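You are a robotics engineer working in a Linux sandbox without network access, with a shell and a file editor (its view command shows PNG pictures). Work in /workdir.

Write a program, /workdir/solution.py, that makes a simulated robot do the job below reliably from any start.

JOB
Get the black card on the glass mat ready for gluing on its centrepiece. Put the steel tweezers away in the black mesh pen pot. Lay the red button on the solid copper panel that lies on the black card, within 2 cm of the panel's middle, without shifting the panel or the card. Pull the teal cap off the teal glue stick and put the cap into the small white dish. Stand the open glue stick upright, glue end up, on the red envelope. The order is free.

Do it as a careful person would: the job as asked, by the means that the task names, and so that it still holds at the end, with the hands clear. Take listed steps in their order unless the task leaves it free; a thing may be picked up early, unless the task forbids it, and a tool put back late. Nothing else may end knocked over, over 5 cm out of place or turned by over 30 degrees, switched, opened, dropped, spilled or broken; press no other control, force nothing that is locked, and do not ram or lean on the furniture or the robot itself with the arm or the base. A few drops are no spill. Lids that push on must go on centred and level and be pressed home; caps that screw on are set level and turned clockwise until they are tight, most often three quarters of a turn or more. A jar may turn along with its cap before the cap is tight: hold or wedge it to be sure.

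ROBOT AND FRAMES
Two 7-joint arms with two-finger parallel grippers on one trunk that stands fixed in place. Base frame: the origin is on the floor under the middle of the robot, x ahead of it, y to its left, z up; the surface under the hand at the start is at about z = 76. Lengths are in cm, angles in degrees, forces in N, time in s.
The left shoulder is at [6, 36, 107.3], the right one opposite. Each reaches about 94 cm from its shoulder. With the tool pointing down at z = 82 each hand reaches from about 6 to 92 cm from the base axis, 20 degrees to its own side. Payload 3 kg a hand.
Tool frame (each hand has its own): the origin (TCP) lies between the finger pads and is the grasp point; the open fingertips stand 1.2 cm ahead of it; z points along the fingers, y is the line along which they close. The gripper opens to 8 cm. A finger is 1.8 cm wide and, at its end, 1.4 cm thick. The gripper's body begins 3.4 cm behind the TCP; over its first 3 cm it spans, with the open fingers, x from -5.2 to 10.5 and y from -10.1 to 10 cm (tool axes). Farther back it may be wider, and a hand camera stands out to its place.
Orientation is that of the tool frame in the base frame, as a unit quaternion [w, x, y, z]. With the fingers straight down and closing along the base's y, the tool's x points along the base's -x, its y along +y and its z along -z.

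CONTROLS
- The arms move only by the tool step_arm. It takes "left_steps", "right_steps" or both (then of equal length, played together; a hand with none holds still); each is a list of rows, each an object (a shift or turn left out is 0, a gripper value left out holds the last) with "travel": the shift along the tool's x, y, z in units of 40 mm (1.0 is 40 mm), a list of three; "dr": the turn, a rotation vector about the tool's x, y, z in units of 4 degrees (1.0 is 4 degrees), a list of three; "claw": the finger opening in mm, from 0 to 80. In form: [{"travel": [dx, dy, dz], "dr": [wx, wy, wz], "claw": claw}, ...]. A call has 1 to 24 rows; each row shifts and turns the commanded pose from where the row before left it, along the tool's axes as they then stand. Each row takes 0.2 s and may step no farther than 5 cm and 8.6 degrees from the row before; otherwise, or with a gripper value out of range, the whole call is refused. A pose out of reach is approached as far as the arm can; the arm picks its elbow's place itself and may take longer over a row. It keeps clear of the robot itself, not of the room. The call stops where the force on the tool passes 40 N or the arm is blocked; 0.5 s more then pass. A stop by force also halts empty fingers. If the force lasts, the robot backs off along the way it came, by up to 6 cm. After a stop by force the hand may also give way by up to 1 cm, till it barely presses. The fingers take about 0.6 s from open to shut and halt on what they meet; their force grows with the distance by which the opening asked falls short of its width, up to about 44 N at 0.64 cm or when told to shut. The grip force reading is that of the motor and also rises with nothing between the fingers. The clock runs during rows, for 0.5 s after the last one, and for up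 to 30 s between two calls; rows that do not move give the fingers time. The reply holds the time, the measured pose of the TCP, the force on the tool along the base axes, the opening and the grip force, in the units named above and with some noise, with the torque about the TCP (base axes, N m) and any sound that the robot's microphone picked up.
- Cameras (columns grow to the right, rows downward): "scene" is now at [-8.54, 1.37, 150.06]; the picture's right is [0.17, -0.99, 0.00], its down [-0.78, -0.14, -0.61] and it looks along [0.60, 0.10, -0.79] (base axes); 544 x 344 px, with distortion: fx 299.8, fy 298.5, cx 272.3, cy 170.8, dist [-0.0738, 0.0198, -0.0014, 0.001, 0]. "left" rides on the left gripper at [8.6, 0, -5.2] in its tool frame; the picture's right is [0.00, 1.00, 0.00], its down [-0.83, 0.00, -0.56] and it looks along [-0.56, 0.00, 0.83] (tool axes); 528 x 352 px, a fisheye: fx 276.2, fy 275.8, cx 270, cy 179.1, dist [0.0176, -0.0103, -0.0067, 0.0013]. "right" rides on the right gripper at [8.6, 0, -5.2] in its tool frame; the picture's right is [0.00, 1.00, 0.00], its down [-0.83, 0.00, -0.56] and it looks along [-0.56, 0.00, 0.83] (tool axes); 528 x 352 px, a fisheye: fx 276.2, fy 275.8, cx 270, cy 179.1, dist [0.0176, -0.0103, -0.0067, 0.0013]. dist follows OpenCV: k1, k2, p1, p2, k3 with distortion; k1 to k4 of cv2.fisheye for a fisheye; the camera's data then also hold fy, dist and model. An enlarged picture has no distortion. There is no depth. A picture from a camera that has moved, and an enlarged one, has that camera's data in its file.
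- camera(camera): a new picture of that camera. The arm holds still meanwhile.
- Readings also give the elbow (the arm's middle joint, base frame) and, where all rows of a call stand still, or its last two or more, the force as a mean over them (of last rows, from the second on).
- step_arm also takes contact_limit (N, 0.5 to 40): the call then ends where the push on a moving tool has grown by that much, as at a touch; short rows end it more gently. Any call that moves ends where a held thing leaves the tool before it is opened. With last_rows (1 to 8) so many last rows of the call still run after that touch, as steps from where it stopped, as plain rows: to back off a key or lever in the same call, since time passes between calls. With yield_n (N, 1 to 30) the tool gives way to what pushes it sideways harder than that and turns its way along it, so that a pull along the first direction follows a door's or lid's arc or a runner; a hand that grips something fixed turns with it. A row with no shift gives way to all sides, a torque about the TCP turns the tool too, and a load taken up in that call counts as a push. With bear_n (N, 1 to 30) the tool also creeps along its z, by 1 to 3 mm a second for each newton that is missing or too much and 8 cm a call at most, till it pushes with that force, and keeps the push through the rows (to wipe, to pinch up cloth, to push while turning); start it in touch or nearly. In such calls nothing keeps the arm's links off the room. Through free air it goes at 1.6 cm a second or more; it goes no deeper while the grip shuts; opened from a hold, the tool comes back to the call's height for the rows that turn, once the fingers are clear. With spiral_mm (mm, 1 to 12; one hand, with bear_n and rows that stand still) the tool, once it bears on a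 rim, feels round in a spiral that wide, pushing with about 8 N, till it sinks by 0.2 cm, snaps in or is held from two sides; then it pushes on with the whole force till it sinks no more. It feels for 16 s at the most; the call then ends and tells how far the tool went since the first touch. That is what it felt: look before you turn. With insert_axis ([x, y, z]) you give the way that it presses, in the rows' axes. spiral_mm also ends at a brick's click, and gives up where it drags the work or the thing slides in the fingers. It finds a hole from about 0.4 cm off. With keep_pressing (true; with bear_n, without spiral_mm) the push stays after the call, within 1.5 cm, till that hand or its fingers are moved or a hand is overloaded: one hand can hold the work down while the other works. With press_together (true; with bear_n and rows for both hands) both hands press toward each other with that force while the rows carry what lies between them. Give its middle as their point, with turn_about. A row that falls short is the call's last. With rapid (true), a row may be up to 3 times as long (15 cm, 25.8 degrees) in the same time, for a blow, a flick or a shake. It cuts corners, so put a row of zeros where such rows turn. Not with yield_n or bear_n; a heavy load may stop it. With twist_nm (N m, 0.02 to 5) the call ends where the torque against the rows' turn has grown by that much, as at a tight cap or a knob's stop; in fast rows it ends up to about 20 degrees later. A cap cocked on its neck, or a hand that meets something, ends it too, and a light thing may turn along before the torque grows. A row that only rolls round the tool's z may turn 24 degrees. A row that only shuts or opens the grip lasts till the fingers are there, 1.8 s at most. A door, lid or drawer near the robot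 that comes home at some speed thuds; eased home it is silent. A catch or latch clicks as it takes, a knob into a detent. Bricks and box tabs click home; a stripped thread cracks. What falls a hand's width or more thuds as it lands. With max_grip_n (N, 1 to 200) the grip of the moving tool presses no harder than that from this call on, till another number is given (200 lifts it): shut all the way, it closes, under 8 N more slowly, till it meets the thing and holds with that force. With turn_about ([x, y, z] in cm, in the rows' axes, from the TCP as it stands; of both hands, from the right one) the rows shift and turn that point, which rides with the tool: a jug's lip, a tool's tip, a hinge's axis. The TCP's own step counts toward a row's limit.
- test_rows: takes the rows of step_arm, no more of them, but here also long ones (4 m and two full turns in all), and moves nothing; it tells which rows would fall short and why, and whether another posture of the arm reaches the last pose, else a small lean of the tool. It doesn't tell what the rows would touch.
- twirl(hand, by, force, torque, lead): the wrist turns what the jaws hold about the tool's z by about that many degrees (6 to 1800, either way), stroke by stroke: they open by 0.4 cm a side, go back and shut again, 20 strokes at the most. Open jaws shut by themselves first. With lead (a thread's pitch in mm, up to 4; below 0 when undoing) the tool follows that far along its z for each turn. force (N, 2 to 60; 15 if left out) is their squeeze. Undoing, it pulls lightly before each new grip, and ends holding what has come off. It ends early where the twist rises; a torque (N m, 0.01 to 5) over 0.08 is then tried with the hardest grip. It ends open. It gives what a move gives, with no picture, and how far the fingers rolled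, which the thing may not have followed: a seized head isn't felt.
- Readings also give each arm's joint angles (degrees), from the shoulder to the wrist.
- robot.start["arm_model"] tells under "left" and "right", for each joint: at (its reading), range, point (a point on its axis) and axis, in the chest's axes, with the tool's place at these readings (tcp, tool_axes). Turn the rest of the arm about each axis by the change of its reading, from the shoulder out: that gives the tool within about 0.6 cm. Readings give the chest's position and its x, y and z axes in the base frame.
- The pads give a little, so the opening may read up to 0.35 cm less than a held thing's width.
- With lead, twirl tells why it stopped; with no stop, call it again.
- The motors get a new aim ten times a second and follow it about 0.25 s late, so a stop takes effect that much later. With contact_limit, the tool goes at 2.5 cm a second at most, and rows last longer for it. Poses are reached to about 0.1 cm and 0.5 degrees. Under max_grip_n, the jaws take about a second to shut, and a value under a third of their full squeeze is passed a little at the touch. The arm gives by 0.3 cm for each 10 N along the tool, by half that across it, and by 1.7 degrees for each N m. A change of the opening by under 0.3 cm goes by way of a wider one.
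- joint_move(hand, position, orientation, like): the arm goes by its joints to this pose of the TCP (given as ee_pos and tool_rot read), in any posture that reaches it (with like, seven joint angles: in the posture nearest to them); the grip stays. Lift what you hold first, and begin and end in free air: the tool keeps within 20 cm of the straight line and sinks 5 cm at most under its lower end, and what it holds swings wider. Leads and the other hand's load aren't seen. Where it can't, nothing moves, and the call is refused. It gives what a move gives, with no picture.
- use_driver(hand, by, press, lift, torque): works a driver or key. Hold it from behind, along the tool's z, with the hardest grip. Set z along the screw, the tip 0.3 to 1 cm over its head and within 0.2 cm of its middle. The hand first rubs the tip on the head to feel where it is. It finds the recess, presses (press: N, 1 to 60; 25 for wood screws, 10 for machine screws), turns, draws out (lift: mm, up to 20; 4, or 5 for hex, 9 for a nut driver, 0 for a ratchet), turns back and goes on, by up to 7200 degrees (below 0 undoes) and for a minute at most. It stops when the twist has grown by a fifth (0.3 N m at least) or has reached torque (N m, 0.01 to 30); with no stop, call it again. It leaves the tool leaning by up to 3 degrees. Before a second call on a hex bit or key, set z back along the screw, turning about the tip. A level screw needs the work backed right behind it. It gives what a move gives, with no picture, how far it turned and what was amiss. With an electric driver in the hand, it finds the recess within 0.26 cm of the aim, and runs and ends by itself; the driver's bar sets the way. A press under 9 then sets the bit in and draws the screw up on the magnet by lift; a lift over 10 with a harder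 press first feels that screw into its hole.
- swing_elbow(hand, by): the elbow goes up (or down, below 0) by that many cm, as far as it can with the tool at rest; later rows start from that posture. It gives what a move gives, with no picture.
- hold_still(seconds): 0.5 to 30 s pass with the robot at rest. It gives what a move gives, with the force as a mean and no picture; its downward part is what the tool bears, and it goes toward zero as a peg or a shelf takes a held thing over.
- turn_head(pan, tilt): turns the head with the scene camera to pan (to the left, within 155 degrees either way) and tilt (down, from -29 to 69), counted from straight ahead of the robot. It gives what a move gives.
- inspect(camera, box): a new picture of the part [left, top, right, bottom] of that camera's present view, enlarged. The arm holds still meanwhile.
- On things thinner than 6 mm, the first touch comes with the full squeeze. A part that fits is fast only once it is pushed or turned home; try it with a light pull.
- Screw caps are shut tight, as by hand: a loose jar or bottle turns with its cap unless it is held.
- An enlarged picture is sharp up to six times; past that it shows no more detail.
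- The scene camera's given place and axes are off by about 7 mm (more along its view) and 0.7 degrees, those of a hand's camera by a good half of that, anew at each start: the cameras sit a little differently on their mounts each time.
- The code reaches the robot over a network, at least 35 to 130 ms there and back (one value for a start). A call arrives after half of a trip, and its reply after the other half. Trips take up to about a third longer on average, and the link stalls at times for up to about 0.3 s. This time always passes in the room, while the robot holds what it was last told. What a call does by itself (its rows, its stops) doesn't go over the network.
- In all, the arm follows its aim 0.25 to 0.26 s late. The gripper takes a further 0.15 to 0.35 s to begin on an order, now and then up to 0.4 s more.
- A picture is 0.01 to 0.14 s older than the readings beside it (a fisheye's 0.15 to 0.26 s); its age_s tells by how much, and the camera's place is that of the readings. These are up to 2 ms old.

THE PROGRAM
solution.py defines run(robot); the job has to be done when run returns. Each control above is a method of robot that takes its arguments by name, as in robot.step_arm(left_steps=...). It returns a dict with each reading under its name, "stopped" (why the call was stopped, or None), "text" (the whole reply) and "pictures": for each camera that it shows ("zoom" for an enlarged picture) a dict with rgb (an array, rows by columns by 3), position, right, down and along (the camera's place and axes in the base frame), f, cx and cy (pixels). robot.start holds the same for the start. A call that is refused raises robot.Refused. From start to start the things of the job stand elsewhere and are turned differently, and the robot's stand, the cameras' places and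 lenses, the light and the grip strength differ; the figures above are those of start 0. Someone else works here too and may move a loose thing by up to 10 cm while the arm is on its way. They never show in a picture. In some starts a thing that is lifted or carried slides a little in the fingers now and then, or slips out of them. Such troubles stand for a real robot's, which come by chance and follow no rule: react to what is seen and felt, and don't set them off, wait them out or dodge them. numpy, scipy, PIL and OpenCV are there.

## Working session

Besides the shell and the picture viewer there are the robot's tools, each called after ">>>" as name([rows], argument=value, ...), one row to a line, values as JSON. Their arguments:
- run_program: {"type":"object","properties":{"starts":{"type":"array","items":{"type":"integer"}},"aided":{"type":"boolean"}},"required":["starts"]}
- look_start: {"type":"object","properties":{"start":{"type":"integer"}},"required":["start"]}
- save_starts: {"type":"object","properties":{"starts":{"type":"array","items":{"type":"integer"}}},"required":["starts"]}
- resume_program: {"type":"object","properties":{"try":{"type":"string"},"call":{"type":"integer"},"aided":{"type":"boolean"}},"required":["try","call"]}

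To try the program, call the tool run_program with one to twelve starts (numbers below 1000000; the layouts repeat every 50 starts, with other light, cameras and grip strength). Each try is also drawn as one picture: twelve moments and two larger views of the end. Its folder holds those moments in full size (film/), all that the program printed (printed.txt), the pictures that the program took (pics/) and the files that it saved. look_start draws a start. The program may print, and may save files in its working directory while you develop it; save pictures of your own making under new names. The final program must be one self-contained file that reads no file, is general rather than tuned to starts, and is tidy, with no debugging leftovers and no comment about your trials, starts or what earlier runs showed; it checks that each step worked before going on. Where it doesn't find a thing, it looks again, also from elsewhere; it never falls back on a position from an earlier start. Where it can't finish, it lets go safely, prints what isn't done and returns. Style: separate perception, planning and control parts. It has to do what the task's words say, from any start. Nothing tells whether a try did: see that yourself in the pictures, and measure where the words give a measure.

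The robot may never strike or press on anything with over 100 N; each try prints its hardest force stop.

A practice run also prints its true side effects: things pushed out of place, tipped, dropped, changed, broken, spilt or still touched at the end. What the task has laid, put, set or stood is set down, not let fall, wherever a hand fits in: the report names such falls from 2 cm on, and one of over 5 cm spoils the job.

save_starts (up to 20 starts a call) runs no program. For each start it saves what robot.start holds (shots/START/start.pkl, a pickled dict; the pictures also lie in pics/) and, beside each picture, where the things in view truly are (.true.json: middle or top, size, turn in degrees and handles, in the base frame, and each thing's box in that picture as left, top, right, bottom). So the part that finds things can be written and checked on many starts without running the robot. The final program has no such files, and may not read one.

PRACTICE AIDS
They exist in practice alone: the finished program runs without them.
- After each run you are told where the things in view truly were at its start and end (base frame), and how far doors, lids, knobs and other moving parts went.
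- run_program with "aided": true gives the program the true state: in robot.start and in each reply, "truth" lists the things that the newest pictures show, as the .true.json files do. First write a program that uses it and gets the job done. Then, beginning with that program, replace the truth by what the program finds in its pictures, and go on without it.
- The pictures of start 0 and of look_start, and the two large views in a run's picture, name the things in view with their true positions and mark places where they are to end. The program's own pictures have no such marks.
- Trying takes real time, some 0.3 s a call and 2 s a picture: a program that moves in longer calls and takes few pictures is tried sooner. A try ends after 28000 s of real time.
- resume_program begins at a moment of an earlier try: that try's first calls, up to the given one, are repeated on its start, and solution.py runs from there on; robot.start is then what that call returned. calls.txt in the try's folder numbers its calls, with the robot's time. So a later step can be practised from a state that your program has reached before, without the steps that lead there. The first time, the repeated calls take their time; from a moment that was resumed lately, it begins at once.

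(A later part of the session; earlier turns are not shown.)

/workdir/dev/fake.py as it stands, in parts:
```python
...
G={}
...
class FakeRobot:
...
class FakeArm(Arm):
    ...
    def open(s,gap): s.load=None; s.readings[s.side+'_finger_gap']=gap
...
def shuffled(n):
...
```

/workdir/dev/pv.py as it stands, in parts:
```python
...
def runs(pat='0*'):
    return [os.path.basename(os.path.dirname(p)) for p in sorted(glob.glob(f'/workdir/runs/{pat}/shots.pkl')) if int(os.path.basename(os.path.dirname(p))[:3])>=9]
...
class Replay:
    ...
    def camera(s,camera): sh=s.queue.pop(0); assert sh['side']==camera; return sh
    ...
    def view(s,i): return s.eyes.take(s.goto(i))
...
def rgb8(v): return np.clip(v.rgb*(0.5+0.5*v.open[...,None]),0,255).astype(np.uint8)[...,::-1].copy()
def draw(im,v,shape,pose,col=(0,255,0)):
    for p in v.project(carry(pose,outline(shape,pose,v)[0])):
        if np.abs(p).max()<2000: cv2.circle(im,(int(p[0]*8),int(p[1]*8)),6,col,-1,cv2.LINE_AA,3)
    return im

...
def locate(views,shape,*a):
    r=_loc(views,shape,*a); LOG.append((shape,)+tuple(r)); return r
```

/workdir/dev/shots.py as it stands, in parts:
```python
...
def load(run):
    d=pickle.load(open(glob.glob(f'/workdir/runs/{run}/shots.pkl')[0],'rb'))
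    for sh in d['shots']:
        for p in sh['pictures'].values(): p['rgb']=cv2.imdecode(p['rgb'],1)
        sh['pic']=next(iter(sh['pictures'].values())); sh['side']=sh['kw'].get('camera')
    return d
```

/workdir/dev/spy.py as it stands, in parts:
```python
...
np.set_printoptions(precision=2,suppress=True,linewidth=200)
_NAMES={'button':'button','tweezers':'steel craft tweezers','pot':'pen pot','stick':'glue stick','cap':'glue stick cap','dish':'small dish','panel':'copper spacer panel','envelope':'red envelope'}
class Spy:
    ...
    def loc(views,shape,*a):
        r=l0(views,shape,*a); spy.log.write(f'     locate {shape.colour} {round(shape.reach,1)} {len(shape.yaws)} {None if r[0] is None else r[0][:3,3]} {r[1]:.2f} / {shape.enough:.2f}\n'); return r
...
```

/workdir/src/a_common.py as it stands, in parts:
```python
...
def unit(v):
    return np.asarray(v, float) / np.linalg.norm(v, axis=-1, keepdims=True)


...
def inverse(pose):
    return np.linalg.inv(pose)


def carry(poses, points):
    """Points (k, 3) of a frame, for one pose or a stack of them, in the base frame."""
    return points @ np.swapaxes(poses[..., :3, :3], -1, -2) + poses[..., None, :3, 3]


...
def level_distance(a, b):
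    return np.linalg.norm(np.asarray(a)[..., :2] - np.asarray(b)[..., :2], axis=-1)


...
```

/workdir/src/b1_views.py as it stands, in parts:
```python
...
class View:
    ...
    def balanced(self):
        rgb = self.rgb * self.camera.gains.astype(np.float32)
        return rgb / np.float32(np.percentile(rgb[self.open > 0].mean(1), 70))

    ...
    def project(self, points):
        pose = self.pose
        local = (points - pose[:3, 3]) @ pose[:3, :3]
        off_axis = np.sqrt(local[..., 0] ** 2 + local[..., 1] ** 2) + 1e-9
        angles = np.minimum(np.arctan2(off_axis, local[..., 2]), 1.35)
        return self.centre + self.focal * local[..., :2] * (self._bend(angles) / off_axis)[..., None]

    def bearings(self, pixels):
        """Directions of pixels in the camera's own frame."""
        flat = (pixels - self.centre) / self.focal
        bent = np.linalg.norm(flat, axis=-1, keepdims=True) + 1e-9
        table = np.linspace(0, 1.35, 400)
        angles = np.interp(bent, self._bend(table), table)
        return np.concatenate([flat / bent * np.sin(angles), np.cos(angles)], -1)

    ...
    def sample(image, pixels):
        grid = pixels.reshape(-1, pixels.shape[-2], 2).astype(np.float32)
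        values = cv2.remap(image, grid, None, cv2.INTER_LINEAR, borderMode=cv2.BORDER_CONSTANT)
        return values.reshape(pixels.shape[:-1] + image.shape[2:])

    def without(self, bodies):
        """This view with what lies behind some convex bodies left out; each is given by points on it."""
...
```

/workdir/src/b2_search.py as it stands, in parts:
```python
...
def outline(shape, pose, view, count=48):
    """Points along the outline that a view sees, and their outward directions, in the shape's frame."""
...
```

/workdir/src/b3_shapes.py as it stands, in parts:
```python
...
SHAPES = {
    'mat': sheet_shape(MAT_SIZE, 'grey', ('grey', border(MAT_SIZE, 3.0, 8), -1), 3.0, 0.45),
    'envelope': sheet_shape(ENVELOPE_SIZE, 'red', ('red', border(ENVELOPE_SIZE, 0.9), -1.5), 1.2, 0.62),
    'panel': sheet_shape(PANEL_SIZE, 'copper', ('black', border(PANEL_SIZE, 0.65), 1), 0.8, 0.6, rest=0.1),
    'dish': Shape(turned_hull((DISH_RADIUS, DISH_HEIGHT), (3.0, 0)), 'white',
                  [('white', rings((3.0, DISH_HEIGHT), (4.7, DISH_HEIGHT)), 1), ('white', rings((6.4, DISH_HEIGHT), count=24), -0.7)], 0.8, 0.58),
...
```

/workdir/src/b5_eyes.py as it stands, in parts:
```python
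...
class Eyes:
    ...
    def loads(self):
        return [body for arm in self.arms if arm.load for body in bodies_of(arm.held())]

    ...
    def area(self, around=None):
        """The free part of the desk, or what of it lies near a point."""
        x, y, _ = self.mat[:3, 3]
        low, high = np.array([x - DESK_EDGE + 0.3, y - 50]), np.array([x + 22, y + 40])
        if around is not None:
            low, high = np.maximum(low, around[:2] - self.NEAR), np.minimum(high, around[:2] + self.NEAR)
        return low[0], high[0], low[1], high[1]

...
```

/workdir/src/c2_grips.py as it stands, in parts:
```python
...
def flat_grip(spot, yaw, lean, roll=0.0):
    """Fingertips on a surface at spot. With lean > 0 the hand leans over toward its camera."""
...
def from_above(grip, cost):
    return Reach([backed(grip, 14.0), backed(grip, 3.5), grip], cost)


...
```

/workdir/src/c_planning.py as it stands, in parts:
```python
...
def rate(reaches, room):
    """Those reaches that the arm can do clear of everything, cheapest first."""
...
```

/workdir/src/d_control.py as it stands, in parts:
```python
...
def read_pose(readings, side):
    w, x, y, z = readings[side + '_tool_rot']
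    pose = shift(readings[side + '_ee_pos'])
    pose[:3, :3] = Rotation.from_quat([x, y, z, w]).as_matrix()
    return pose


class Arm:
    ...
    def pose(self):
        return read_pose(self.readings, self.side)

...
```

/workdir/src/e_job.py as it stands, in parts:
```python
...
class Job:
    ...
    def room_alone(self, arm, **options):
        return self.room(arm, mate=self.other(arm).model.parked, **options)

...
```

View /workdir/view/a.png

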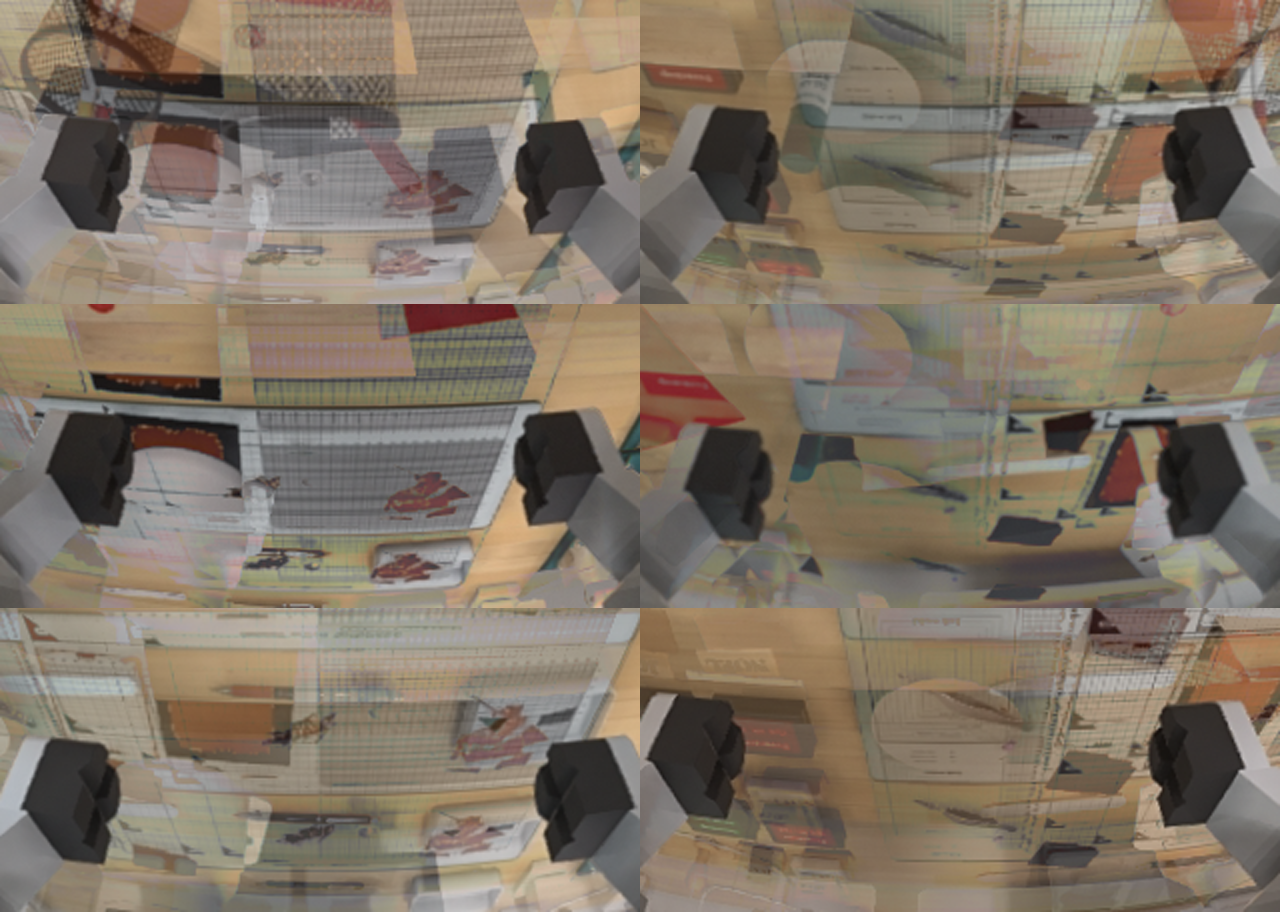

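```bash
cd /workdir && cat > dev/t34.py <<'EOF'
from pv import *
def pad_pixels(views, guesses):
    light=np.max([v.rgb.mean(2)/np.percentile(v.rgb.mean(2),70) for v in views],0)
    dark=cv2.morphologyEx((light<0.45).astype(np.uint8),cv2.MORPH_OPEN,np.ones((5,5)))
    _,labels,stats,cent=cv2.connectedComponentsWithStats(dark)
    out=[]
    for g in guesses:
        l=labels[int(g[1]),int(g[0])]; out.append((cent[l],stats[l,4]) if l else (g*np.nan,0))
    return out,dark
D=[];ims=[]
for run in runs():
    if int(run[:3])<12: continue
    try: r=Replay(run)
    except Exception as e: print(run,e); continue
    for side in ('left','right'):
        idx=[i for i in r.first if r.shots[i]['side']==side]; views=[r.view(i) for i in idx]; arm=r.arms[side]; v=views[-1]
        pts=np.array([[0,s*(arm.gap/2+0.4),0.3] for s in(-1,1)])
        g=v.project(carry(arm.pose,pts)); px,dark=pad_pixels(views,g)
        b=v.bearings(np.array([p[0] for p in px]))
        cam=inverse(arm.pose)@v.given
        D.append(dict(run=run,side=side,b=b,cam=cam,mount=v.camera.mount,gap=arm.gap,area=[p[1] for p in px],f=v.focal[0]))
        print(run,side,np.array([p[0] for p in px]).ravel()-g.ravel(),[p[1] for p in px],round(v.focal[0]),cam[:3,3],arm.gap)
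pickle.dump(D,open('/tmp/pads.pkl','wb'))
EOF
dev/py dev/t34.py | tail -40
```

```text
017_start56 left [-4.33  1.88  1.27 -2.75] [np.int32(1715), np.int32(1362)] 276 [ 8.67 -0.12 -5.2 ] 7.99
017_start56 right [-1.89 -2.37  5.09  1.72] [np.int32(1581), np.int32(1862)] 276 [ 8.65  0.04 -5.29] 8.0
017_start57 left [-0.02  1.59  4.46 -3.53] [np.int32(1854), np.int32(1623)] 276 [ 8.58  0.01 -5.21] 8.02
017_start57 right [-4.6   1.68  4.02  3.65] [np.int32(1636), np.int32(1759)] 276 [ 8.65 -0.02 -5.27] 8.01
017_start58 left [-1.02 -0.41  3.72 -0.89] [np.int32(1563), np.int32(1654)] 276 [ 8.57 -0.02 -5.22] 8.0
017_start58 right [-3.98  1.91  4.47  4.39] [np.int32(1441), np.int32(1630)] 276 [ 8.7   0.02 -5.25] 7.99
017_start59 left [-2.71  4.56  3.3  -0.84] [np.int32(1567), np.int32(1233)] 276 [ 8.59 -0.07 -5.19] 7.99
017_start59 right [-2.34 -1.03  4.37  3.79] [np.int32(1401), np.int32(1770)] 276 [ 8.65  0.05 -5.29] 7.99
017_start60 left [-1.71 -2.87  3.5  -8.09] [np.int32(1700), np.int32(1308)] 276 [ 8.65  0.06 -5.21] 7.99
017_start60 right [-2.78 -2.23  2.8  -1.38] [np.int32(1690), np.int32(1701)] 276 [ 8.66  0.01 -5.27] 8.02
017_start61 left [-2.51  4.79  3.84 -1.39] [np.int32(1843), np.int32(1415)] 276 [ 8.6  -0.03 -5.18] 8.01
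017_start61 right [-1.49 -2.21  4.45  2.21] [np.int32(1550), np.int32(1947)] 276 [ 8.66  0.03 -5.26] 8.02
017_start63 left [-0.55  1.89  3.8  -4.07] [np.int32(1665), np.int32(1305)] 276 [ 8.61  0.   -5.25] 8.01
017_start63 right [-2.35 -2.46  3.67  2.6 ] [np.int32(1645), np.int32(2088)] 276 [ 8.64 -0.01 -5.28] 7.98
017_start64 left [-2.7  -0.84  3.   -5.  ] [np.int32(1749), np.int32(1424)] 276 [ 8.71  0.02 -5.2 ] 7.99
017_start64 right [-1.55 -0.15  2.81  0.98] [np.int32(1746), np.int32(1780)] 276 [ 8.59  0.03 -5.26] 8.02
017_start68 left [-3.2   4.62  2.98 -0.32] [np.int32(1792), np.int32(1452)] 276 [ 8.65 -0.07 -5.22] 8.03
017_start68 right [-3.51 -1.29  3.75  4.88] [np.int32(1431), np.int32(1871)] 276 [ 8.64  0.05 -5.3 ] 7.99
017_start69 left [-1.76  4.53  3.51 -1.32] [np.int32(1725), np.int32(1346)] 276 [ 8.58 -0.05 -5.2 ] 7.98
017_start69 right [-1.97 -1.82  4.49  2.4 ] [np.int32(1573), np.int32(1989)] 276 [ 8.66  0.05 -5.27] 8.0
018_start64 left [-0.96 -1.34  3.72 -6.07] [np.int32(1759), np.int32(1421)] 276 [ 8.67  0.01 -5.21] 7.99
018_start64 right [-2.44 -0.1   2.79  0.8 ] [np.int32(1751), np.int32(1780)] 276 [ 8.6   0.02 -5.3 ] 8.02
018_start70 left [-4.27  2.28  3.1  -1.58] [np.int32(1774), np.int32(1477)] 276 [ 8.64 -0.05 -5.19] 8.0
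018_start70 right [-2.22 -3.65  2.76  1.89] [np.int32(1577), np.int32(1987)] 276 [ 8.59 -0.01 -5.25] 8.0
018_start72 left [-3.22  5.93  5.43  1.92] [np.int32(1987), np.int32(1740)] 276 [ 8.6   0.   -5.22] 7.98
018_start72 right [-1.56 -4.3   3.06  0.87] [np.int32(1429), np.int32(1829)] 276 [ 8.66 -0.02 -5.25] 8.02
018_start73 left [-0.98  3.79  4.43 -2.19] [np.int32(1478), np.int32(1148)] 276 [ 8.61  0.02 -5.22] 7.99
018_start73 right [-1.47 -2.83  4.08  1.46] [np.int32(1375), np.int32(1748)] 276 [ 8.65  0.   -5.24] 7.99
018_start74 left [-0.69  2.32  4.25 -2.18] [np.int32(1968), np.int32(1663)] 276 [ 8.64  0.03 -5.17] 8.03
018_start74 right [-2.2  -4.62  2.7   1.52] [np.int32(1427), np.int32(1803)] 276 [ 8.62  0.01 -5.21] 8.01
018_start75 left [-1.97  2.21  4.08 -1.56] [np.int32(1511), np.int32(1336)] 276 [ 8.61 -0.05 -5.24] 7.98
018_start75 right [-5.09  4.72  5.34  5.94] [np.int32(1816), np.int32(1911)] 276 [ 8.65  0.01 -5.29] 7.99
018_start76 left [-2.74  3.87  4.42 -1.38] [np.int32(2107), np.int32(1693)] 276 [ 8.6  -0.02 -5.25] 8.01
018_start76 right [-2.55 -2.61  5.39  2.35] [np.int32(1662), np.int32(2050)] 276 [ 8.7   0.02 -5.24] 8.01
018_start77 left [-0.06  0.36  4.63 -0.94] [np.int32(1528), np.int32(1520)] 276 [ 8.58 -0.02 -5.22] 7.98
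018_start77 right [-4.25  2.11  4.68  5.32] [np.int32(1595), np.int32(1836)] 276 [ 8.68  0.   -5.29] 8.01
018_start78 left [-2.74  0.42  5.4  -3.9 ] [np.int32(1873), np.int32(1557)] 276 [ 8.69  0.01 -5.24] 8.0
018_start78 right [-1.09 -4.47  3.3   1.25] [np.int32(1338), np.int32(1806)] 276 [ 8.62  0.06 -5.24] 8.0
018_start79 left [-1.72  0.41  4.51 -2.79] [np.int32(1806), np.int32(1599)] 276 [ 8.69 -0.02 -5.2 ] 7.99
018_start79 right [-2.64 -2.45  2.16  3.73] [np.int32(1309), np.int32(1666)] 276 [ 8.61 -0.   -5.28] 8.01
```

```bash
cd /workdir && cat > dev/t35.py <<'EOF'
from pv import *
ims=[]
for run in ('018_start64','017_start59','018_start73','018_start76'):
    d=load(run); row=[]
    for side in ('left','right'):
        sh=[s for s in d['shots'][:8] if s['side']==side]
        st=[s['pictures'][side]['rgb'].astype(np.float32).mean(2) for s in sh]
        st=[x/np.percentile(x,70) for x in st]
        l=np.max(st,0)
        crop=np.hstack([l[235:330,110:190],l[235:330,355:435]])
        im=cv2.applyColorMap(np.clip(crop*255,0,255).astype(np.uint8),cv2.COLORMAP_JET)
        row.append(cv2.resize(im,None,fx=3,fy=2,interpolation=cv2.INTER_NEAREST))
    ims.append(np.hstack(row))
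cv2.imwrite('view/a.png',np.vstack(ims))
EOF
dev/py dev/t35.py
```

```text
(no output)
```

View /workdir/view/a.png

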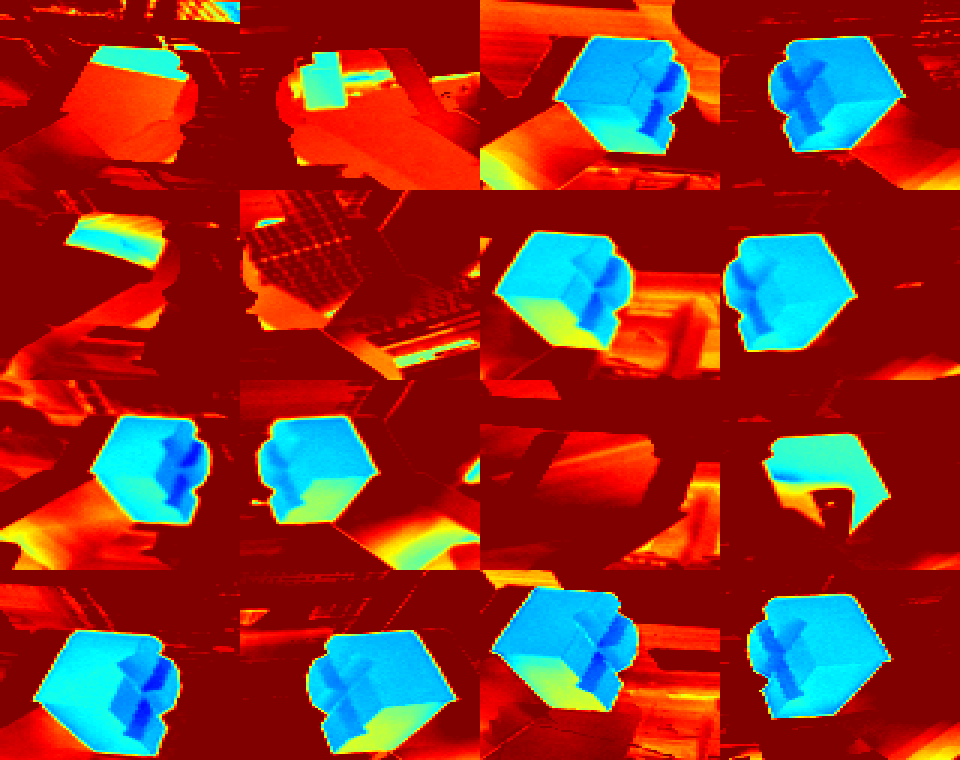

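```bash
cd /workdir && dev/py dev/t32.py > /tmp/errs.txt; cat > dev/t34.py <<'EOF'
from pv import *
import re
errs={}
for l in open('/tmp/errs.txt'):
    p=l.split(); errs.setdefault((p[0],p[1]),float(p[6]))
out=[]
for run in runs():
    if int(run[:3])<12 or int(run[:3])>18: continue
    try: r=Replay(run)
    except Exception as e: print(run,e); continue
    for side in ('left','right'):
        idx=[i for i in r.first if r.shots[i]['side']==side]; views=[r.view(i) for i in idx]; arm=r.arms[side]; v=views[-1]
        light=np.max([w.balanced.mean(2) for w in views],0)
        zs=np.arange(0.3,2.4,0.02); ts=[]
        for s in (-1,1):
            pts=np.array([[[0.9,s*(arm.gap/2+y),z] for z in zs] for y in (0.35,0.45,0.55,0.65)])
            prof=v.sample(light,v.project(carry(arm.pose,pts.reshape(-1,3))).reshape(4,-1,2)).mean(0)
            ts.append(zs[np.argmax(np.gradient(prof))])
        e=errs.get((run,side[0]))
        out.append((np.mean(ts),ts[1]-ts[0],np.nan if e is None else e))
        if e is not None: print(run,side,np.round(ts,2),e)
o=np.array(out); print('mean',o[:,:2].mean(0),'std',o[:,:2].std(0)); k=np.isfinite(o[:,2]); f=np.polyfit(o[k,0],o[k,2],1); print(f,np.corrcoef(o[k,0],o[k,2])[0,1],'resid',(np.polyval(f,o[k,0])-o[k,2]).std(),'was',o[k,2].std())
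EOF
dev/py dev/t34.py | tail -42
```

```text
012_start0 right [0.94 0.9 ] -0.13
012_start1 right [0.82 0.78] 0.19
012_start2 right [0.84 0.82] -0.24
012_start3 right [0.9  0.88] -0.23
012_start4 left [0.98 0.92] -0.1
012_start5 left [0.9  0.86] -0.09
013_start6 left [0.88 0.88] -0.19
013_start7 right [0.72 0.74] 0.24
013_start8 right [0.68 0.66] 0.25
014_start11 right [0.94 0.96] -0.1
014_start13 right [0.9  0.92] -0.11
016_start15 right [0.76 0.72] 0.09
016_start16 left [0.88 0.86] -0.13
016_start16 right [0.8  0.78] 0.03
016_start17 left [0.92 0.9 ] -0.17
017_start56 left [0.86 0.84] -0.08
017_start57 right [0.74 0.74] -0.12
017_start58 right [0.72 0.7 ] 0.2
017_start59 left [0.68 0.68] -0.05
017_start60 right [1.02 1.  ] -0.44
017_start61 right [0.8  0.84] 0.16
017_start63 right [0.82 0.82] -0.06
017_start64 left [1.   0.94] 0.04
017_start68 right [0.74 0.72] 0.03
017_start69 right [0.8  0.82] 0.25
018_start64 left [1.04 0.98] -0.38
018_start70 right [0.88 0.86] 0.15
018_start72 right [0.94 0.92] 0.1
018_start73 right [0.88 0.88] 0.08
018_start74 right [1.04 0.86] 0.09
018_start75 right [0.64 0.66] 0.23
018_start76 right [0.84 0.84] 0.12
018_start77 right [0.66 0.68] 0.04
018_start78 right [0.88 0.88] 0.18
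018_start79 right [0.8  0.76] -0.25
mean [ 0.84 -0.01] std [0.09 0.03]
[-0.95  0.79] -0.5218311427193977 resid 0.15235451407664538 was 0.17859999771465138
```

```bash
cd /workdir && cat src/b2_search.py src/b3_shapes.py; grep -B9 -m1 '>grip ' runs/018_start64/calls.log | cut -c1-160
```

```text
# ---- Fitting shapes to pictures -------------------------------------------------------

@dataclass
class Shape:
    """What a thing looks like, in its own frame."""
    hull: np.ndarray      # points whose convex hull is its outline
    colour: str           # that tells its inside from the outside along the outline
    patches: list         # (colour, points, weight); a weight below 0 means that the colour does not belong there
    spacing: float        # of the places at which a search tries it
    enough: float         # the likeness at which it counts as found
    yaws: range = (0,)    # in which a search tries it
    rest: np.ndarray = field(default_factory=lambda: np.eye(4))  # its pose on a surface; its first patch lies over the origin
    least_seen: float = 0.4  # the share of it that has to be in view
    crispness: float = 0.5   # the share of its likeness that rests on its outline

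    @property
    def middle(self):
        return self.hull.mean(0)

    @property
    def reach(self):
        return np.linalg.norm(self.hull - self.middle, axis=1).max()


def level_grid(area, spacing, height):
    x0, x1, y0, y1 = area
    return np.stack(np.broadcast_arrays(np.arange(x0, x1, spacing), np.arange(y0, y1, spacing)[:, None], height), -1).copy()


def outline(shape, pose, view, count=48):
    """Points along the outline that a view sees, and their outward directions, in the shape's frame."""
    eye = carry(inverse(pose), view.eye[None])[0]
    axes = frame(eye, shape.middle - eye, np.array([0.8, 0.5, 0.33]))[:3, :3]
    local = (shape.hull - eye) @ axes
    flat = local[:, :2] / np.maximum(local[:, 2:], 0.5)
    corners = cv2.convexHull(flat.astype(np.float32), returnPoints=False)[:, 0]
    corners = np.r_[corners, corners[0]]
    run = np.r_[0, np.cumsum(np.linalg.norm(np.diff(flat[corners], axis=0), axis=1))]
    places = np.interp((np.arange(count) + 0.5) / count * run[-1], run, np.arange(len(run)))
    starts, ends = shape.hull[corners[places.astype(int)]], shape.hull[corners[places.astype(int) + 1]]
    points = starts + (ends - starts) * (places % 1)[:, None]
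    across = unit(np.cross(ends - starts, points - eye))
    return points, across * np.sign(((points - shape.middle) * across).sum(1, keepdims=True))


def pooled(sightings, prior=0.25):
    """The mean of what several views show, each as (values, whether seen, trust); what none shows is the prior."""
    doubt = 0.04
    total = sum(trust * (values * seen).mean(-1) for values, seen, trust in sightings)
    weight = sum(trust * seen.mean(-1) for _, seen, trust in sightings)
    return (total + doubt * prior) / (weight + doubt)


def colour_likeness(views, patches, poses, least_seen=0.5):
    """For each pose, from 0 to 1: how well the patches have their colours, if that share of them is in view."""
    likeness, shares = np.ones(len(poses)), []
    for colour, points, weight in patches:
        places, sightings = carry(poses, points), []
        for view in views:
            pixels = view.project(places)
            sightings.append((view.sample(view.colours[colour], pixels), view.sample(view.open, pixels), view.trust(places[:, 0])))
        likeness *= np.maximum(0, (weight < 0) + weight * pooled(sightings, prior=0.25 * (weight > 0)))
        shares.append(np.minimum(1, sum(seen * trust[:, None] for _, seen, trust in sightings) / 0.15).mean(1))
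    return likeness ** (1 / len(patches)) * np.minimum(1, np.mean(shares, 0) / least_seen) ** 2


def edge_likeness(views, shape, poses, blur):
    """For each of some poses that lie close together, from 0 to 1: how well the outline runs along edges."""
    typical, sightings = poses[len(poses) // 2], []
    for view in views:
        points, outward = outline(shape, typical, view)
        width = np.maximum(blur, 1.4 * view.distance(carry(typical, points)) / view.focal[0])[:, None]
        pixels = view.project(carry(poses, np.vstack([points - width * outward, points + width * outward])))
        inner, outer = np.split(np.log(view.sample(view.balanced, pixels) + 0.05), 2, axis=1)
        step = inner - outer
        step = step.mean(-1) ** 2 + 6 * step.var(-1)
        inner, outer = np.split(view.sample(view.colours[shape.colour], pixels), 2, axis=1)
        seen = np.minimum(*np.split(view.sample(view.open, pixels), 2, axis=1))
        sightings.append(((step / (step + 0.04) + inner - outer) / 2, seen, view.trust(poses[:, :3, 3])))
    return np.maximum(pooled(sightings), 0)


def refine(views, shape, pose, about, motions, first_step, stiffness=0.0):
    """The best pose nearby, and its likeness.

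    motions: the ways in which it may move (shifts and turns in the frame about), each scaled to about 1 cm.
    stiffness: the likeness that a move by 1 cm has to gain.
    """
    ticks = np.array(list(itertools.product(range(-2, 3), repeat=len(motions))))
    amounts, step = np.zeros(len(motions)), first_step
    while True:
        tried = amounts + step * ticks
        poses = about @ as_pose(tried @ motions) @ inverse(about) @ pose
        likeness = (colour_likeness(views, shape.patches, poses, shape.least_seen) ** (1 - shape.crispness)
                    * edge_likeness(views, shape, poses, 0.7 * step) ** shape.crispness)
        best = np.argmax(likeness - stiffness * np.linalg.norm(tried, axis=1))
        if step < 0.06:
            return poses[best], likeness[best]
        amounts, step = tried[best], step / 2


def level_motions(shape):
    """The ways in which a shape can move on the desk and look different."""
    return np.diag([1, 1, 0, 0, 0, 70 / shape.reach])[[0, 1, 5] if len(shape.yaws) > 1 else [0, 1]]


def distinct_best(poses, likeness, shape, count):
    """The best poses that are not near each other."""
    places, chosen = carry(poses, shape.hull), []
    while len(chosen) < count and likeness.max(initial=0) > 0.35:
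        best = likeness.argmax()
        chosen.append(poses[best])
        likeness = np.where(np.abs(places - places[best]).max((1, 2)) < 0.6 + shape.reach / 4, 0, likeness)
    return chosen


def locate(views, shape, area, level, expected=None):
    """Where a shape that rests within an area fits best: (pose, likeness), or (None, 0).

    level gives the height of the surface at points. The expected pose gets the benefit of the doubt.
    """
    grid = level_grid(area, shape.spacing, DESK)
    grid[..., 2] = level(grid)
    colour, points, _ = shape.patches[0]
    keys = grid + Z * carry(shape.rest, points)[:, 2].mean()
    shown = pooled([(view.sample(view.colours[colour], pixels)[..., None], view.sample(view.open, pixels)[..., None], view.trust(keys))
                    for view in views for pixels in [view.project(keys)]], prior=0.0)
    spots = grid[cv2.dilate(shown.astype(np.float32), np.ones((3, 3))) > 0.35]
    places = np.tile(np.eye(4), (len(spots), 1, 1))
    places[:, :3, 3] = spots
    starts = [] if expected is None else [expected]
    if len(spots):
        poses = [places @ turn(Z, yaw) @ shape.rest for yaw in shape.yaws]
        likeness = [colour_likeness(views, shape.patches, stack, shape.least_seen) for stack in poses]
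        starts += distinct_best(np.concatenate(poses), np.concatenate(likeness), shape, 6)
    fits = [(0.0, None, 0.0)]
    for start in starts:
        about = shift(carry(start, shape.middle[None])[0])
        pose, likeness = refine(views, shape, start, about, level_motions(shape), max(0.4, shape.spacing / 2))
        as_expected = start is expected and apart(pose, start)[0] < 0.8
        if carry(pose, shape.middle[None])[0, 0] > area[0]:
            fits.append((likeness + 0.025 * as_expected, pose, likeness + 0.08 * as_expected))
    return max(fits, key=lambda fit: fit[0])[1:]


# ---- What the things look like --------------------------------------------------------

def rings(*circles, count=12):
    """Points on circles about the z axis, each given as (radius, height)."""
    return np.vstack([radius * heading(np.arange(count) * 360 / count) + height * Z for radius, height in circles])


def turned_hull(*circles):
    return rings(*circles, count=40)


def border(size, outward, spacing=3.0):
    """Points all round a level rectangle, so far outside of it."""
    half = np.r_[np.divide(size, 2) + outward, 0]
    points = np.unique(box_points(-half, half + Z, spacing) * [1, 1, 0], axis=0)
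    return points[np.isclose(np.abs(points), half)[:, :2].any(1)]


def rod(start, end, count):
    return np.linspace(start, end, count)


def mirrored(*points):
    return np.array([(x, side * y, z) for x, y, z in points for side in (-1, 1)])


def tweezers_shape():
    top = mirrored((-5.8, 0.06, -0.1), (-2, 0.4, 0.2), (0.6, 0.62, 0.25), (3, 0.52, 0.1), (5.6, 0.42, -0.1), (6, 0.22, -0.15))
    body = mirrored(*rod((-1, 0.25, 0.25), (3.5, 0.2, 0), 6))
    legs = np.vstack([rod((-4.8, 0, -0.1), (-2.8, 0, 0), 4), mirrored(*rod((-2.2, 0.12, 0.1), (-1, 0.2, 0.2), 2))])
    around = mirrored((-3.5, 0.9, 0), (-2, 1.2, 0), (0, 1.4, 0), (2, 1.4, 0), (4, 1.2, 0), (5.5, 1.1, 0), (6.6, 0.2, -0.2))
    handle = mirrored(*rod((4.3, 0.26, 0), (5.6, 0.22, -0.1), 3))
    beside_point = mirrored(*rod((-4.6, 0.42, -0.1), (-5.8, 0.3, -0.1), 3))
    patches = [('steel', body, 1), ('steel', legs, 1), ('steel', around, -1.3), ('steel', handle, 1), ('steel', beside_point, -0.8)]
    return Shape(np.vstack([top, top * [1, 1, 0] - 0.2 * Z]), 'steel', patches, 0.45, 0.6, range(0, 360, 6),
                 shift(TWEEZERS_HEIGHT / 2 * Z), least_seen=0.85, crispness=0.25)


def stick_shape(capped):
    label = ('teal or label', rod(0.6 * Z, 5.6 * Z, 6), 1)
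    if capped:
        hull = turned_hull((STICK_RADIUS, 0), (CAP_RADIUS, CAPPED_LENGTH))
        patches = [('teal', rings((0.7, 7.0), (0.7, 9.3), count=6), 1), label, ('teal', rings((2.3, 8.5)), -1)]
    else:
        hull = turned_hull((STICK_RADIUS, 0), (STICK_RADIUS, STICK_SHOULDER), (GLUE_RADIUS, STICK_LENGTH))
        patches = [('teal', rings((1.05, 6.1)), 1), ('white', rings((0.5, 8.4), count=6), 1), label, ('teal', rings((2.3, 5.0)), -1)]
    return Shape(hull, 'teal', patches, 0.45, 0.48, least_seen=0.85)


def lying(shape):
    """A round shape on its side."""
    key = shape.patches[0][1][:, 2].mean()
    beyond = [('teal', rod((0, -0.6, z), (0, 0.6, z), 3), -1) for z in (shape.hull[:, 2].min() - 1.5, shape.hull[:, 2].max() + 1.5)]
    return replace(shape, patches=shape.patches + beyond, enough=max(shape.enough, 0.55), yaws=range(0, 360, 12),
                   rest=shift((-key, 0, CAP_RADIUS)) @ turn(Y, 90))


def sheet_shape(size, colour, surround, spacing, enough, rest=0.0):
    """A flat rectangle; surround is the patch just outside of it."""
    inside = np.vstack([border(size, -size[1] / 12, size[1] / 4), border(size, -size[1] / 3.5, size[1] / 4)])
    return Shape(border(size, 0, 100), colour, [(colour, inside, 1), surround], spacing, enough, range(0, 180, 10), shift(rest * Z))


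SHAPES = {
    'mat': sheet_shape(MAT_SIZE, 'grey', ('grey', border(MAT_SIZE, 3.0, 8), -1), 3.0, 0.45),
    'envelope': sheet_shape(ENVELOPE_SIZE, 'red', ('red', border(ENVELOPE_SIZE, 0.9), -1.5), 1.2, 0.62),
    'panel': sheet_shape(PANEL_SIZE, 'copper', ('black', border(PANEL_SIZE, 0.65), 1), 0.8, 0.6, rest=0.1),
    'dish': Shape(turned_hull((DISH_RADIUS, DISH_HEIGHT), (3.0, 0)), 'white',
                  [('white', rings((3.0, DISH_HEIGHT), (4.7, DISH_HEIGHT)), 1), ('white', rings((6.4, DISH_HEIGHT), count=24), -0.7)], 0.8, 0.58),
    'pot': Shape(turned_hull((POT_RADIUS, POT_HEIGHT), (POT_RADIUS, POT_HEIGHT - 0.4), (POT_FOOT_RADIUS, 0)), 'black',
                 [('black', rings((1.8, POT_FLOOR), (3.1, POT_FLOOR)), 1), ('black', rings((3.85, POT_HEIGHT - 0.15), count=24), 1),
                  ('black', rings((5.0, 0), count=24), -1)], 0.4, 0.5),
    'button': Shape(turned_hull((BUTTON_RADIUS, 0), (BUTTON_RADIUS, BUTTON_HEIGHT)), 'scarlet',
                    [('scarlet or glare', rings((0.35, BUTTON_HEIGHT), (0.8, BUTTON_HEIGHT), count=8), 1),
                     ('scarlet', rings((1.7, 0.1), count=24), -3)], 0.4, 0.58, least_seen=0.8),
    'tweezers': tweezers_shape(),
    'capped stick': stick_shape(True),
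    'open stick': stick_shape(False),
    'cap': Shape(turned_hull((CAP_RADIUS, -CAP_LENGTH / 2), (CAP_RADIUS, CAP_LENGTH / 2)), 'teal',
                 [('teal', rings((0.7, -1.1), (0.7, 1.1), count=6), 1), ('teal', rings((2.4, 0.5)), -1)], 0.5, 0.58,
                 rest=shift(CAP_LENGTH / 2 * Z), least_seen=0.8),
}

# A pen stands on the pot's floor by the wall and leans on the far side of the rim; its z points to its cap.
PEN_POSES = np.array([frame(foot, 3.02 * heading(bearing) + POT_HEIGHT * Z - foot, Z)
                      for bearing in range(0, 360, 3) for skew in range(-48, 49, 6)
                      for foot in [0.64 * Z - 2.95 * heading(bearing - skew)]])
PEN_PATCHES = [[(colour, rings(*((0.3, PEN_LENGTH - back) for back in (0.4, 1.6, 2.8, 4.0)), count=4), 1),
                ('grey', rings(*((0.25, height) for height in (2.5, 4.5, 6.5, 8.0, 9.2)), count=3), 1),
                (colour, rings((1.2, PEN_LENGTH - 1), (1.2, PEN_LENGTH - 3), count=6), -0.7)] for colour in ('red', 'yellow')]
     locate teal 5.0 1 [ 54.88 -17.47  76.  ] 0.68 / 0.48
     locate scarlet 1.1 1 [53.33 17.03 76.  ] 0.82 / 0.58
27 t=80.4 step_arm work>pick>home_in>creep left [53.97, 18.45, 80.59] gap 4.17 F [-0.3, 0.3, -0.7] J [4, 26, 11, 128, 32, 38, -133]  
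28 t=80.4 camera home_in>look_again>close_look>take
     locate black 7.4 1 [48.68  9.88 76.  ] 0.69 / 0.50
     locate teal 5.0 1 [ 54.83 -17.57  76.  ] 0.17 / 0.48
     locate scarlet 1.1 1 [53.38 17.18 76.  ] 0.73 / 0.58
29 t=83.2 step_arm _run_code>work>pick>creep left [53.29, 17.28, 78.19] gap 4.17 F [-1.1, -0.4, 0.9] J [5, 29, 12, 128, 33, 35, -133]  
30 t=85.6 step_arm work>pick>feel_down>creep left [53.36, 17.34, 77.48] gap 4.17 F [0.4, -0.4, -0.3] J [5, 30, 12, 128, 33, 34, -134] stopped in row 9 (left han
31 t=87.3 step_arm _run_code>work>pick>grip left [53.32, 17.32, 77.48] gap 2.0 F [0.3, 0.0, 0.2] J [5, 30, 12, 128, 33, 34, -134]  
```

```bash
cd /workdir && cat > dev/t36.py <<'EOF'
from fake import *
for n in map(int,sys.argv[1:]):
    th=shuffled(n); j=G['Job'](FakeRobot(n%30)); j.things=dict(th); b=th['button']; out={}
    for lean in (0,6,-6,12,-12,18,-18,25,-30,30,-42):
        gr=[from_above(flat_grip(b.at,yaw,lean),0) for yaw in range(0,360,10)]
        best=[rate(gr,j.room_alone(a,gap=4.2,skip='button'))[:1] for a in j.arms]
        c=[x[0].cost for x in best if x]
        if c: out[lean]=round(float(min(c)),1)
        if c and min(c)<1.5: break
    if len(out)>1 or 0 not in out: print(n,'pot %.1f stick %.1f dish %.1f'%tuple(level_distance(b.at,th[k].at) for k in ('pot','stick','dish')),out,flush=True)
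EOF
dev/py dev/t36.py $(seq 0 59) > /tmp/a1 & dev/py dev/t36.py $(seq 60 119) > /tmp/a2; wait; cat /tmp/a1 /tmp/a2
```

```text
0 pot 10.0 stick 8.2 dish 18.9 {6: 2.5, 12: 2.7}
4 pot 10.2 stick 20.7 dish 32.3 {6: 3.7, 12: 1.7, -12: 2.1, 18: 1.3}
12 pot 7.7 stick 31.9 dish 39.1 {25: 3.0, 30: 1.6, -42: 3.3}
13 pot 43.2 stick 48.4 dish 46.2 {6: 0.4}
14 pot 8.8 stick 35.1 dish 39.0 {12: 3.2, 18: 2.0, -18: 2.4, 25: 0.9}
19 pot 58.1 stick 48.8 dish 48.0 {6: 0.5}
29 pot 10.7 stick 19.2 dish 27.7 {0: 1.7, 6: 1.3}
30 pot 14.1 stick 6.4 dish 19.3 {0: 3.1, -6: 2.0, 18: 1.9, -18: 1.7, 25: 1.2}
32 pot 24.3 stick 42.6 dish 56.3 {6: 1.0}
33 pot 13.0 stick 7.6 dish 23.4 {0: 1.5, 6: 1.5, -6: 0.9}
34 pot 7.2 stick 12.0 dish 25.3 {30: 5.7, -42: 1.5}
37 pot 7.6 stick 29.8 dish 39.2 {25: 3.2, 30: 1.9, -42: 1.2}
42 pot 8.4 stick 31.8 dish 31.7 {18: 2.9, 25: 1.4}
43 pot 44.9 stick 48.8 dish 46.2 {6: 0.4}
64 pot 10.2 stick 20.7 dish 27.7 {6: 3.8, 12: 1.6, -12: 2.0, 18: 0.9}
67 pot 10.7 stick 39.8 dish 41.8 {0: 1.6, 6: 1.0}
72 pot 7.7 stick 27.2 dish 33.6 {25: 3.0, 30: 1.6, -42: 3.3}
73 pot 42.9 stick 51.8 dish 41.0 {6: 0.4}
90 pot 15.1 stick 5.3 dish 16.1 {-12: 2.6, -18: 1.7, 25: 3.2, -30: 2.2, 30: 2.5, -42: 0.8}
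95 pot 28.5 stick 49.0 dish 48.1 {6: 1.0}
109 pot 54.2 stick 48.8 dish 40.8 {6: 0.5}
119 pot 10.7 stick 24.7 dish 34.0 {0: 1.7, 6: 1.3}
```

```bash
cd /workdir && cat > dev/t37.py <<'EOF'
from pv import *
import re
out=[]
for run in runs():
    if not 12<=int(run[:3])<=18: continue
    lines=open(f'runs/{run}/calls.log').read().split('\n')
    k=next((i for i,l in enumerate(lines) if '>grip ' in l),None)
    if k is None: continue
    g=lines[k]; gn=int(g.split()[0]); loc=[l for l in lines[:k] if 'locate scarlet' in l or 'locate red 1.1' in l]
    if not loc: continue
    seen=np.array(re.search(r'\[([^\]]*)\]',loc[-1]).group(1).split(),float)
    r=Replay(run); i=[j for j,s in enumerate(r.shots) if s['n']<gn][-1]; sh=r.shots[i]; side=sh['side']
    if 'button' not in sh['truth']: continue
    c=np.array(sh['truth']['button']['centre']); pos=np.array(eval(re.search(r'\[[^\]]*\]',g).group(0)))
    tool=read_pose(sh['state'],side); tool[:3,3]=pos; lean=np.degrees(np.arcsin(-tool[2,0]))
    hx=unit(tool[:3,0]*[1,1,0]); toe=carry(tool,np.array([[np.clip(lean/45,-.55,.55),0,1.2]]))[0]
    idx=[j for j in r.first if r.shots[j]['side']==side]; views=[r.view(j) for j in idx]; arm=r.arms[side]; v=views[-1]
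    light=np.max([w.balanced.mean(2) for w in views],0); zs=np.arange(0.3,2.4,0.02); ts=[]
    for s in (-1,1):
        pts=np.array([[[0.9,s*(arm.gap/2+y),z] for z in zs] for y in (0.35,0.45,0.55,0.65)])
        prof=v.sample(light,v.project(carry(arm.pose,pts.reshape(-1,3))).reshape(4,-1,2)).mean(0); ts.append(zs[np.argmax(np.gradient(prof))])
    out.append(((c-seen)@hx,(seen-toe)@hx,np.mean(ts),(c-seen)@tool[:3,1]))
    print(run,side,np.round(out[-1],2),len(idx),v.camera.mount[:3,3],Rotation.from_matrix(v.camera.mount[:3,:3]).as_rotvec(degrees=True))
o=np.array(out); print(o.mean(0),o.std(0)); f=np.polyfit(o[:,2],o[:,0],1); print(f,(np.polyval(f,o[:,2])-o[:,0]).std())
EOF
dev/py dev/t37.py
```

```text
012_start0 right [-0.19  0.05  0.92  0.04] 4 [-0.01 -0.75  0.02] [0.06 0.12 0.41]
012_start1 right [ 0.21 -0.02  0.8  -0.02] 4 [-0.71  0.17 -0.99] [0.32 0.31 0.53]
012_start2 right [-0.08 -0.16  0.83  0.02] 4 [-0.19 -0.23  0.21] [-0.05  0.39  0.16]
012_start3 right [-0.2  -0.03  0.89  0.06] 4 [-0.54 -0.21 -0.07] [-0.51 -0.25  0.22]
012_start4 left [-0.15  0.05  0.95  0.02] 3 [ 0.17  0.48 -0.65] [-0.25 -0.28  0.16]
012_start5 left [-0.02  9.31  0.88 -0.01] 3 [-0.02 -0.35  0.43] [ 0.04  0.46 -0.16]
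013_start6 left [-0.16 -0.03  0.88 -0.15] 3 [-0.4   0.16 -0.27] [ 0.04  0.12 -0.29]
013_start7 right [ 0.2   0.04  0.73 -0.03] 4 [ 0.14  0.92 -0.15] [ 0.08 -0.11 -0.02]
013_start8 right [ 0.17 -0.07  0.67 -0.06] 4 [ 0.36 -0.1  -0.28] [-0.06  0.05 -0.03]
014_start11 right [-0.17  0.07  0.95  0.06] 4 [-0.57  0.01  0.11] [-0.46  0.24 -0.  ]
014_start13 right [-0.17  0.06  0.91 -0.01] 4 [-0.28  0.19  1.04] [-0.52  0.56 -0.13]
014_start9 left [ 0.2  -0.04  0.89  0.02] 3 [ 0.11  0.33 -0.51] [ 0.01 -0.23  0.37]
016_start15 right [0.09 0.01 0.74 0.05] 4 [-0.16 -0.02 -0.82] [-0.33  0.    0.19]
016_start16 right [-0.04  0.06  0.79  0.01] 4 [0.02 0.13 0.23] [-0.12  0.18  0.2 ]
016_start17 left [-0.15 -0.02  0.91 -0.08] 3 [ 0.12 -0.05  0.7 ] [ 0.15 -0.34  0.37]
017_start56 left [-0.04 -0.03  0.85 -0.09] 3 [-0.19 -0.25 -0.29] [ 0.26  0.29 -0.42]
017_start57 right [-0.05 -0.07  0.74 -0.03] 4 [ 0.2   0.22 -0.08] [-0.11 -0.35 -0.07]
017_start58 right [ 0.28 -0.08  0.71 -0.06] 4 [-0.45  0.47 -0.95] [0.12 0.39 0.03]
017_start59 left [-0.07  0.02  0.68 -0.09] 3 [ 0.49  0.39 -0.74] [ 0.07 -0.11 -0.03]
017_start60 right [-0.26 -0.19  1.01 -0.03] 4 [-0.15 -0.28 -0.03] [-0.29  0.53  0.23]
017_start61 right [ 0.18 -0.02  0.82  0.03] 4 [-0.3   0.09  0.32] [ 0.06  0.44 -0.17]
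017_start63 right [-0.06 -0.    0.82  0.  ] 4 [-0.03  0.34  0.66] [ 0.11 -0.09  0.05]
017_start64 left [-0.13  0.17  0.97 -0.07] 3 [-0.02 -0.08 -0.1 ] [-0.17 -0.29 -0.15]
017_start68 right [ 0.09 -0.06  0.73 -0.01] 4 [-0.14  0.21 -0.12] [-0.54  0.22 -0.11]
017_start69 right [ 0.27 -0.02  0.81  0.08] 4 [0.41 0.34 0.35] [ 0.71  0.29 -0.27]
018_start64 left [-0.3  -0.09  1.01 -0.15] 3 [ 0.07 -0.13 -0.06] [-0.21 -0.44 -0.12]
018_start70 right [ 0.17 -0.02  0.87 -0.01] 4 [-0.13 -0.4   0.46] [0.01 0.02 0.02]
018_start72 right [ 0.14 -0.04  0.93 -0.03] 4 [-0.08 -0.2   0.09] [ 0.01  0.21 -0.46]
018_start73 right [0.01 0.06 0.88 0.  ] 4 [ 0.09 -0.17 -0.04] [-0.15 -0.11  0.02]
018_start74 right [ 0.24 -0.14  0.95  0.01] 4 [-0.57 -0.22  0.31] [-0.6   0.07 -0.  ]
018_start75 right [ 0.29 -0.06  0.65  0.  ] 4 [0.19 0.35 0.07] [-0.22  0.49 -0.33]
018_start76 right [-0.01  0.13  0.84 -0.02] 4 [0.34 0.52 0.28] [-0.46 -0.22 -0.46]
018_start77 right [ 0.12 -0.08  0.67  0.01] 4 [ 0.01  0.31 -0.14] [-0.2  -0.22 -0.06]
018_start78 right [0.17 0.01 0.88 0.03] 4 [-0.42  0.23 -0.06] [-0.33 -0.36  0.15]
018_start79 right [-0.25  0.    0.78 -0.05] 4 [ 0.08  0.06 -0.15] [-0.23 -0.07  0.17]
[ 0.01  0.25  0.84 -0.02] [0.17 1.56 0.1  0.05]
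[-0.9   0.77] 0.14711208818550228
```

```bash
cd /workdir && cat > dev/t38.py <<'EOF'
from pv import *
import re
out=[];ims=[]
for run in runs():
    if not 17<=int(run[:3])<=18: continue
    lines=open(f'runs/{run}/calls.log').read().split('\n')
    k=next((i for i,l in enumerate(lines) if '>grip ' in l),None); gn=int(lines[k].split()[0])
    r=Replay(run); i=[j for j,s in enumerate(r.shots) if s['n']<gn][-1]; sh=r.shots[i]; side=sh['side']
    c=np.array(sh['truth']['button']['centre']); row=[]
    for j in (i-1,i):
        v=r.view(j); arm=r.arms[side]; hx=unit(arm.pose[:3,0]*[1,1,0])
        p,l=locate([v],SHAPES['button'],r.eyes.area(c),r.eyes.level)
        row+=[(c-p[:3,3])@hx,(c-p[:3,3])@arm.pose[:3,1]]
    px=v.project(c[None])[0].astype(int)
    im=draw(rgb8(v),v,SHAPES['button'],p) if 0 else rgb8(v)
    big=cv2.resize(im[px[1]-35:px[1]+35,px[0]-35:px[0]+35],None,fx=3,fy=3,interpolation=cv2.INTER_CUBIC)
    for q in v.project(carry(p,outline(SHAPES['button'],p,v,24)[0])): cv2.circle(big,tuple(((q-px+35+0.5)*3).astype(int).tolist()),1,(0,255,0),-1)
    cv2.putText(big,'%.2f'%row[2],(3,15),0,0.5,(255,255,255),1); ims.append(big)
    # panel from the near look
    s=[j for j,s in enumerate(r.shots) if s['loads'].get(side,[''])[0]=='button'][:2]
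    for j in s:
        v=r.view(j).without(r.eyes.loads()); t=np.array(r.shots[j]['truth']['copper spacer panel']['centre']); hx=unit(r.arms[side].pose[:3,0]*[1,1,0])
        p,l=locate([v],SHAPES['panel'],r.eyes.area(t),r.eyes.level); row.append((t-p[:3,3])@hx)
    print(run,side,np.round(row,2))
cv2.imwrite('view/a.png',np.vstack([np.hstack(ims[i:i+5]) for i in range(0,20,5)]))
EOF
dev/py dev/t38.py
```

```text
017_start56 left [-0.07 -0.07  0.18 -0.11 -0.01 -0.  ]
017_start57 right [-0.11  0.    0.22 -0.02  0.13  0.07]
017_start58 right [ 0.08 -0.05  0.28 -0.05  0.18  0.28]
017_start59 left [-0.09 -0.06 -0.05 -0.09 -0.    0.18]
017_start60 right [-0.11 -0.02 -0.22 -0.05 -0.04 -0.08]
017_start61 right [-0.09  0.05 -0.04  0.03  0.07  0.02]
017_start63 right [-0.11  0.04 -0.07  0.    0.04  0.11]
017_start64 left [-0.12 -0.1  -0.16 -0.08 -0.    0.1 ]
017_start68 right [-0.07 -0.03  0.1   0.03  0.03  0.02]
017_start69 right [-0.04  0.04  0.28  0.07  0.11  0.04]
018_start64 left [-0.17 -0.19 -0.28 -0.19  0.05  0.05]
018_start70 right [-0.04  0.03  0.    0.    0.03  0.  ]
018_start72 right [0.05 0.   0.15 0.   0.06 0.04]
018_start73 right [ 0.03  0.04  0.22 -0.01  0.14  0.02]
018_start74 right [-0.12 -0.03  0.23  0.01  0.11  0.21]
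018_start75 right [ 0.14 -0.05  0.29 -0.    0.09  0.17]
018_start76 right [ 0.04 -0.04 -0.02 -0.01 -0.04  0.04]
018_start77 right [0.07 0.   0.14 0.   0.1  0.4 ]
018_start78 right [-0.05  0.05  0.2   0.    0.15  0.04]
018_start79 right [-0.12 -0.01 -0.26 -0.05  0.06  0.  ]
```

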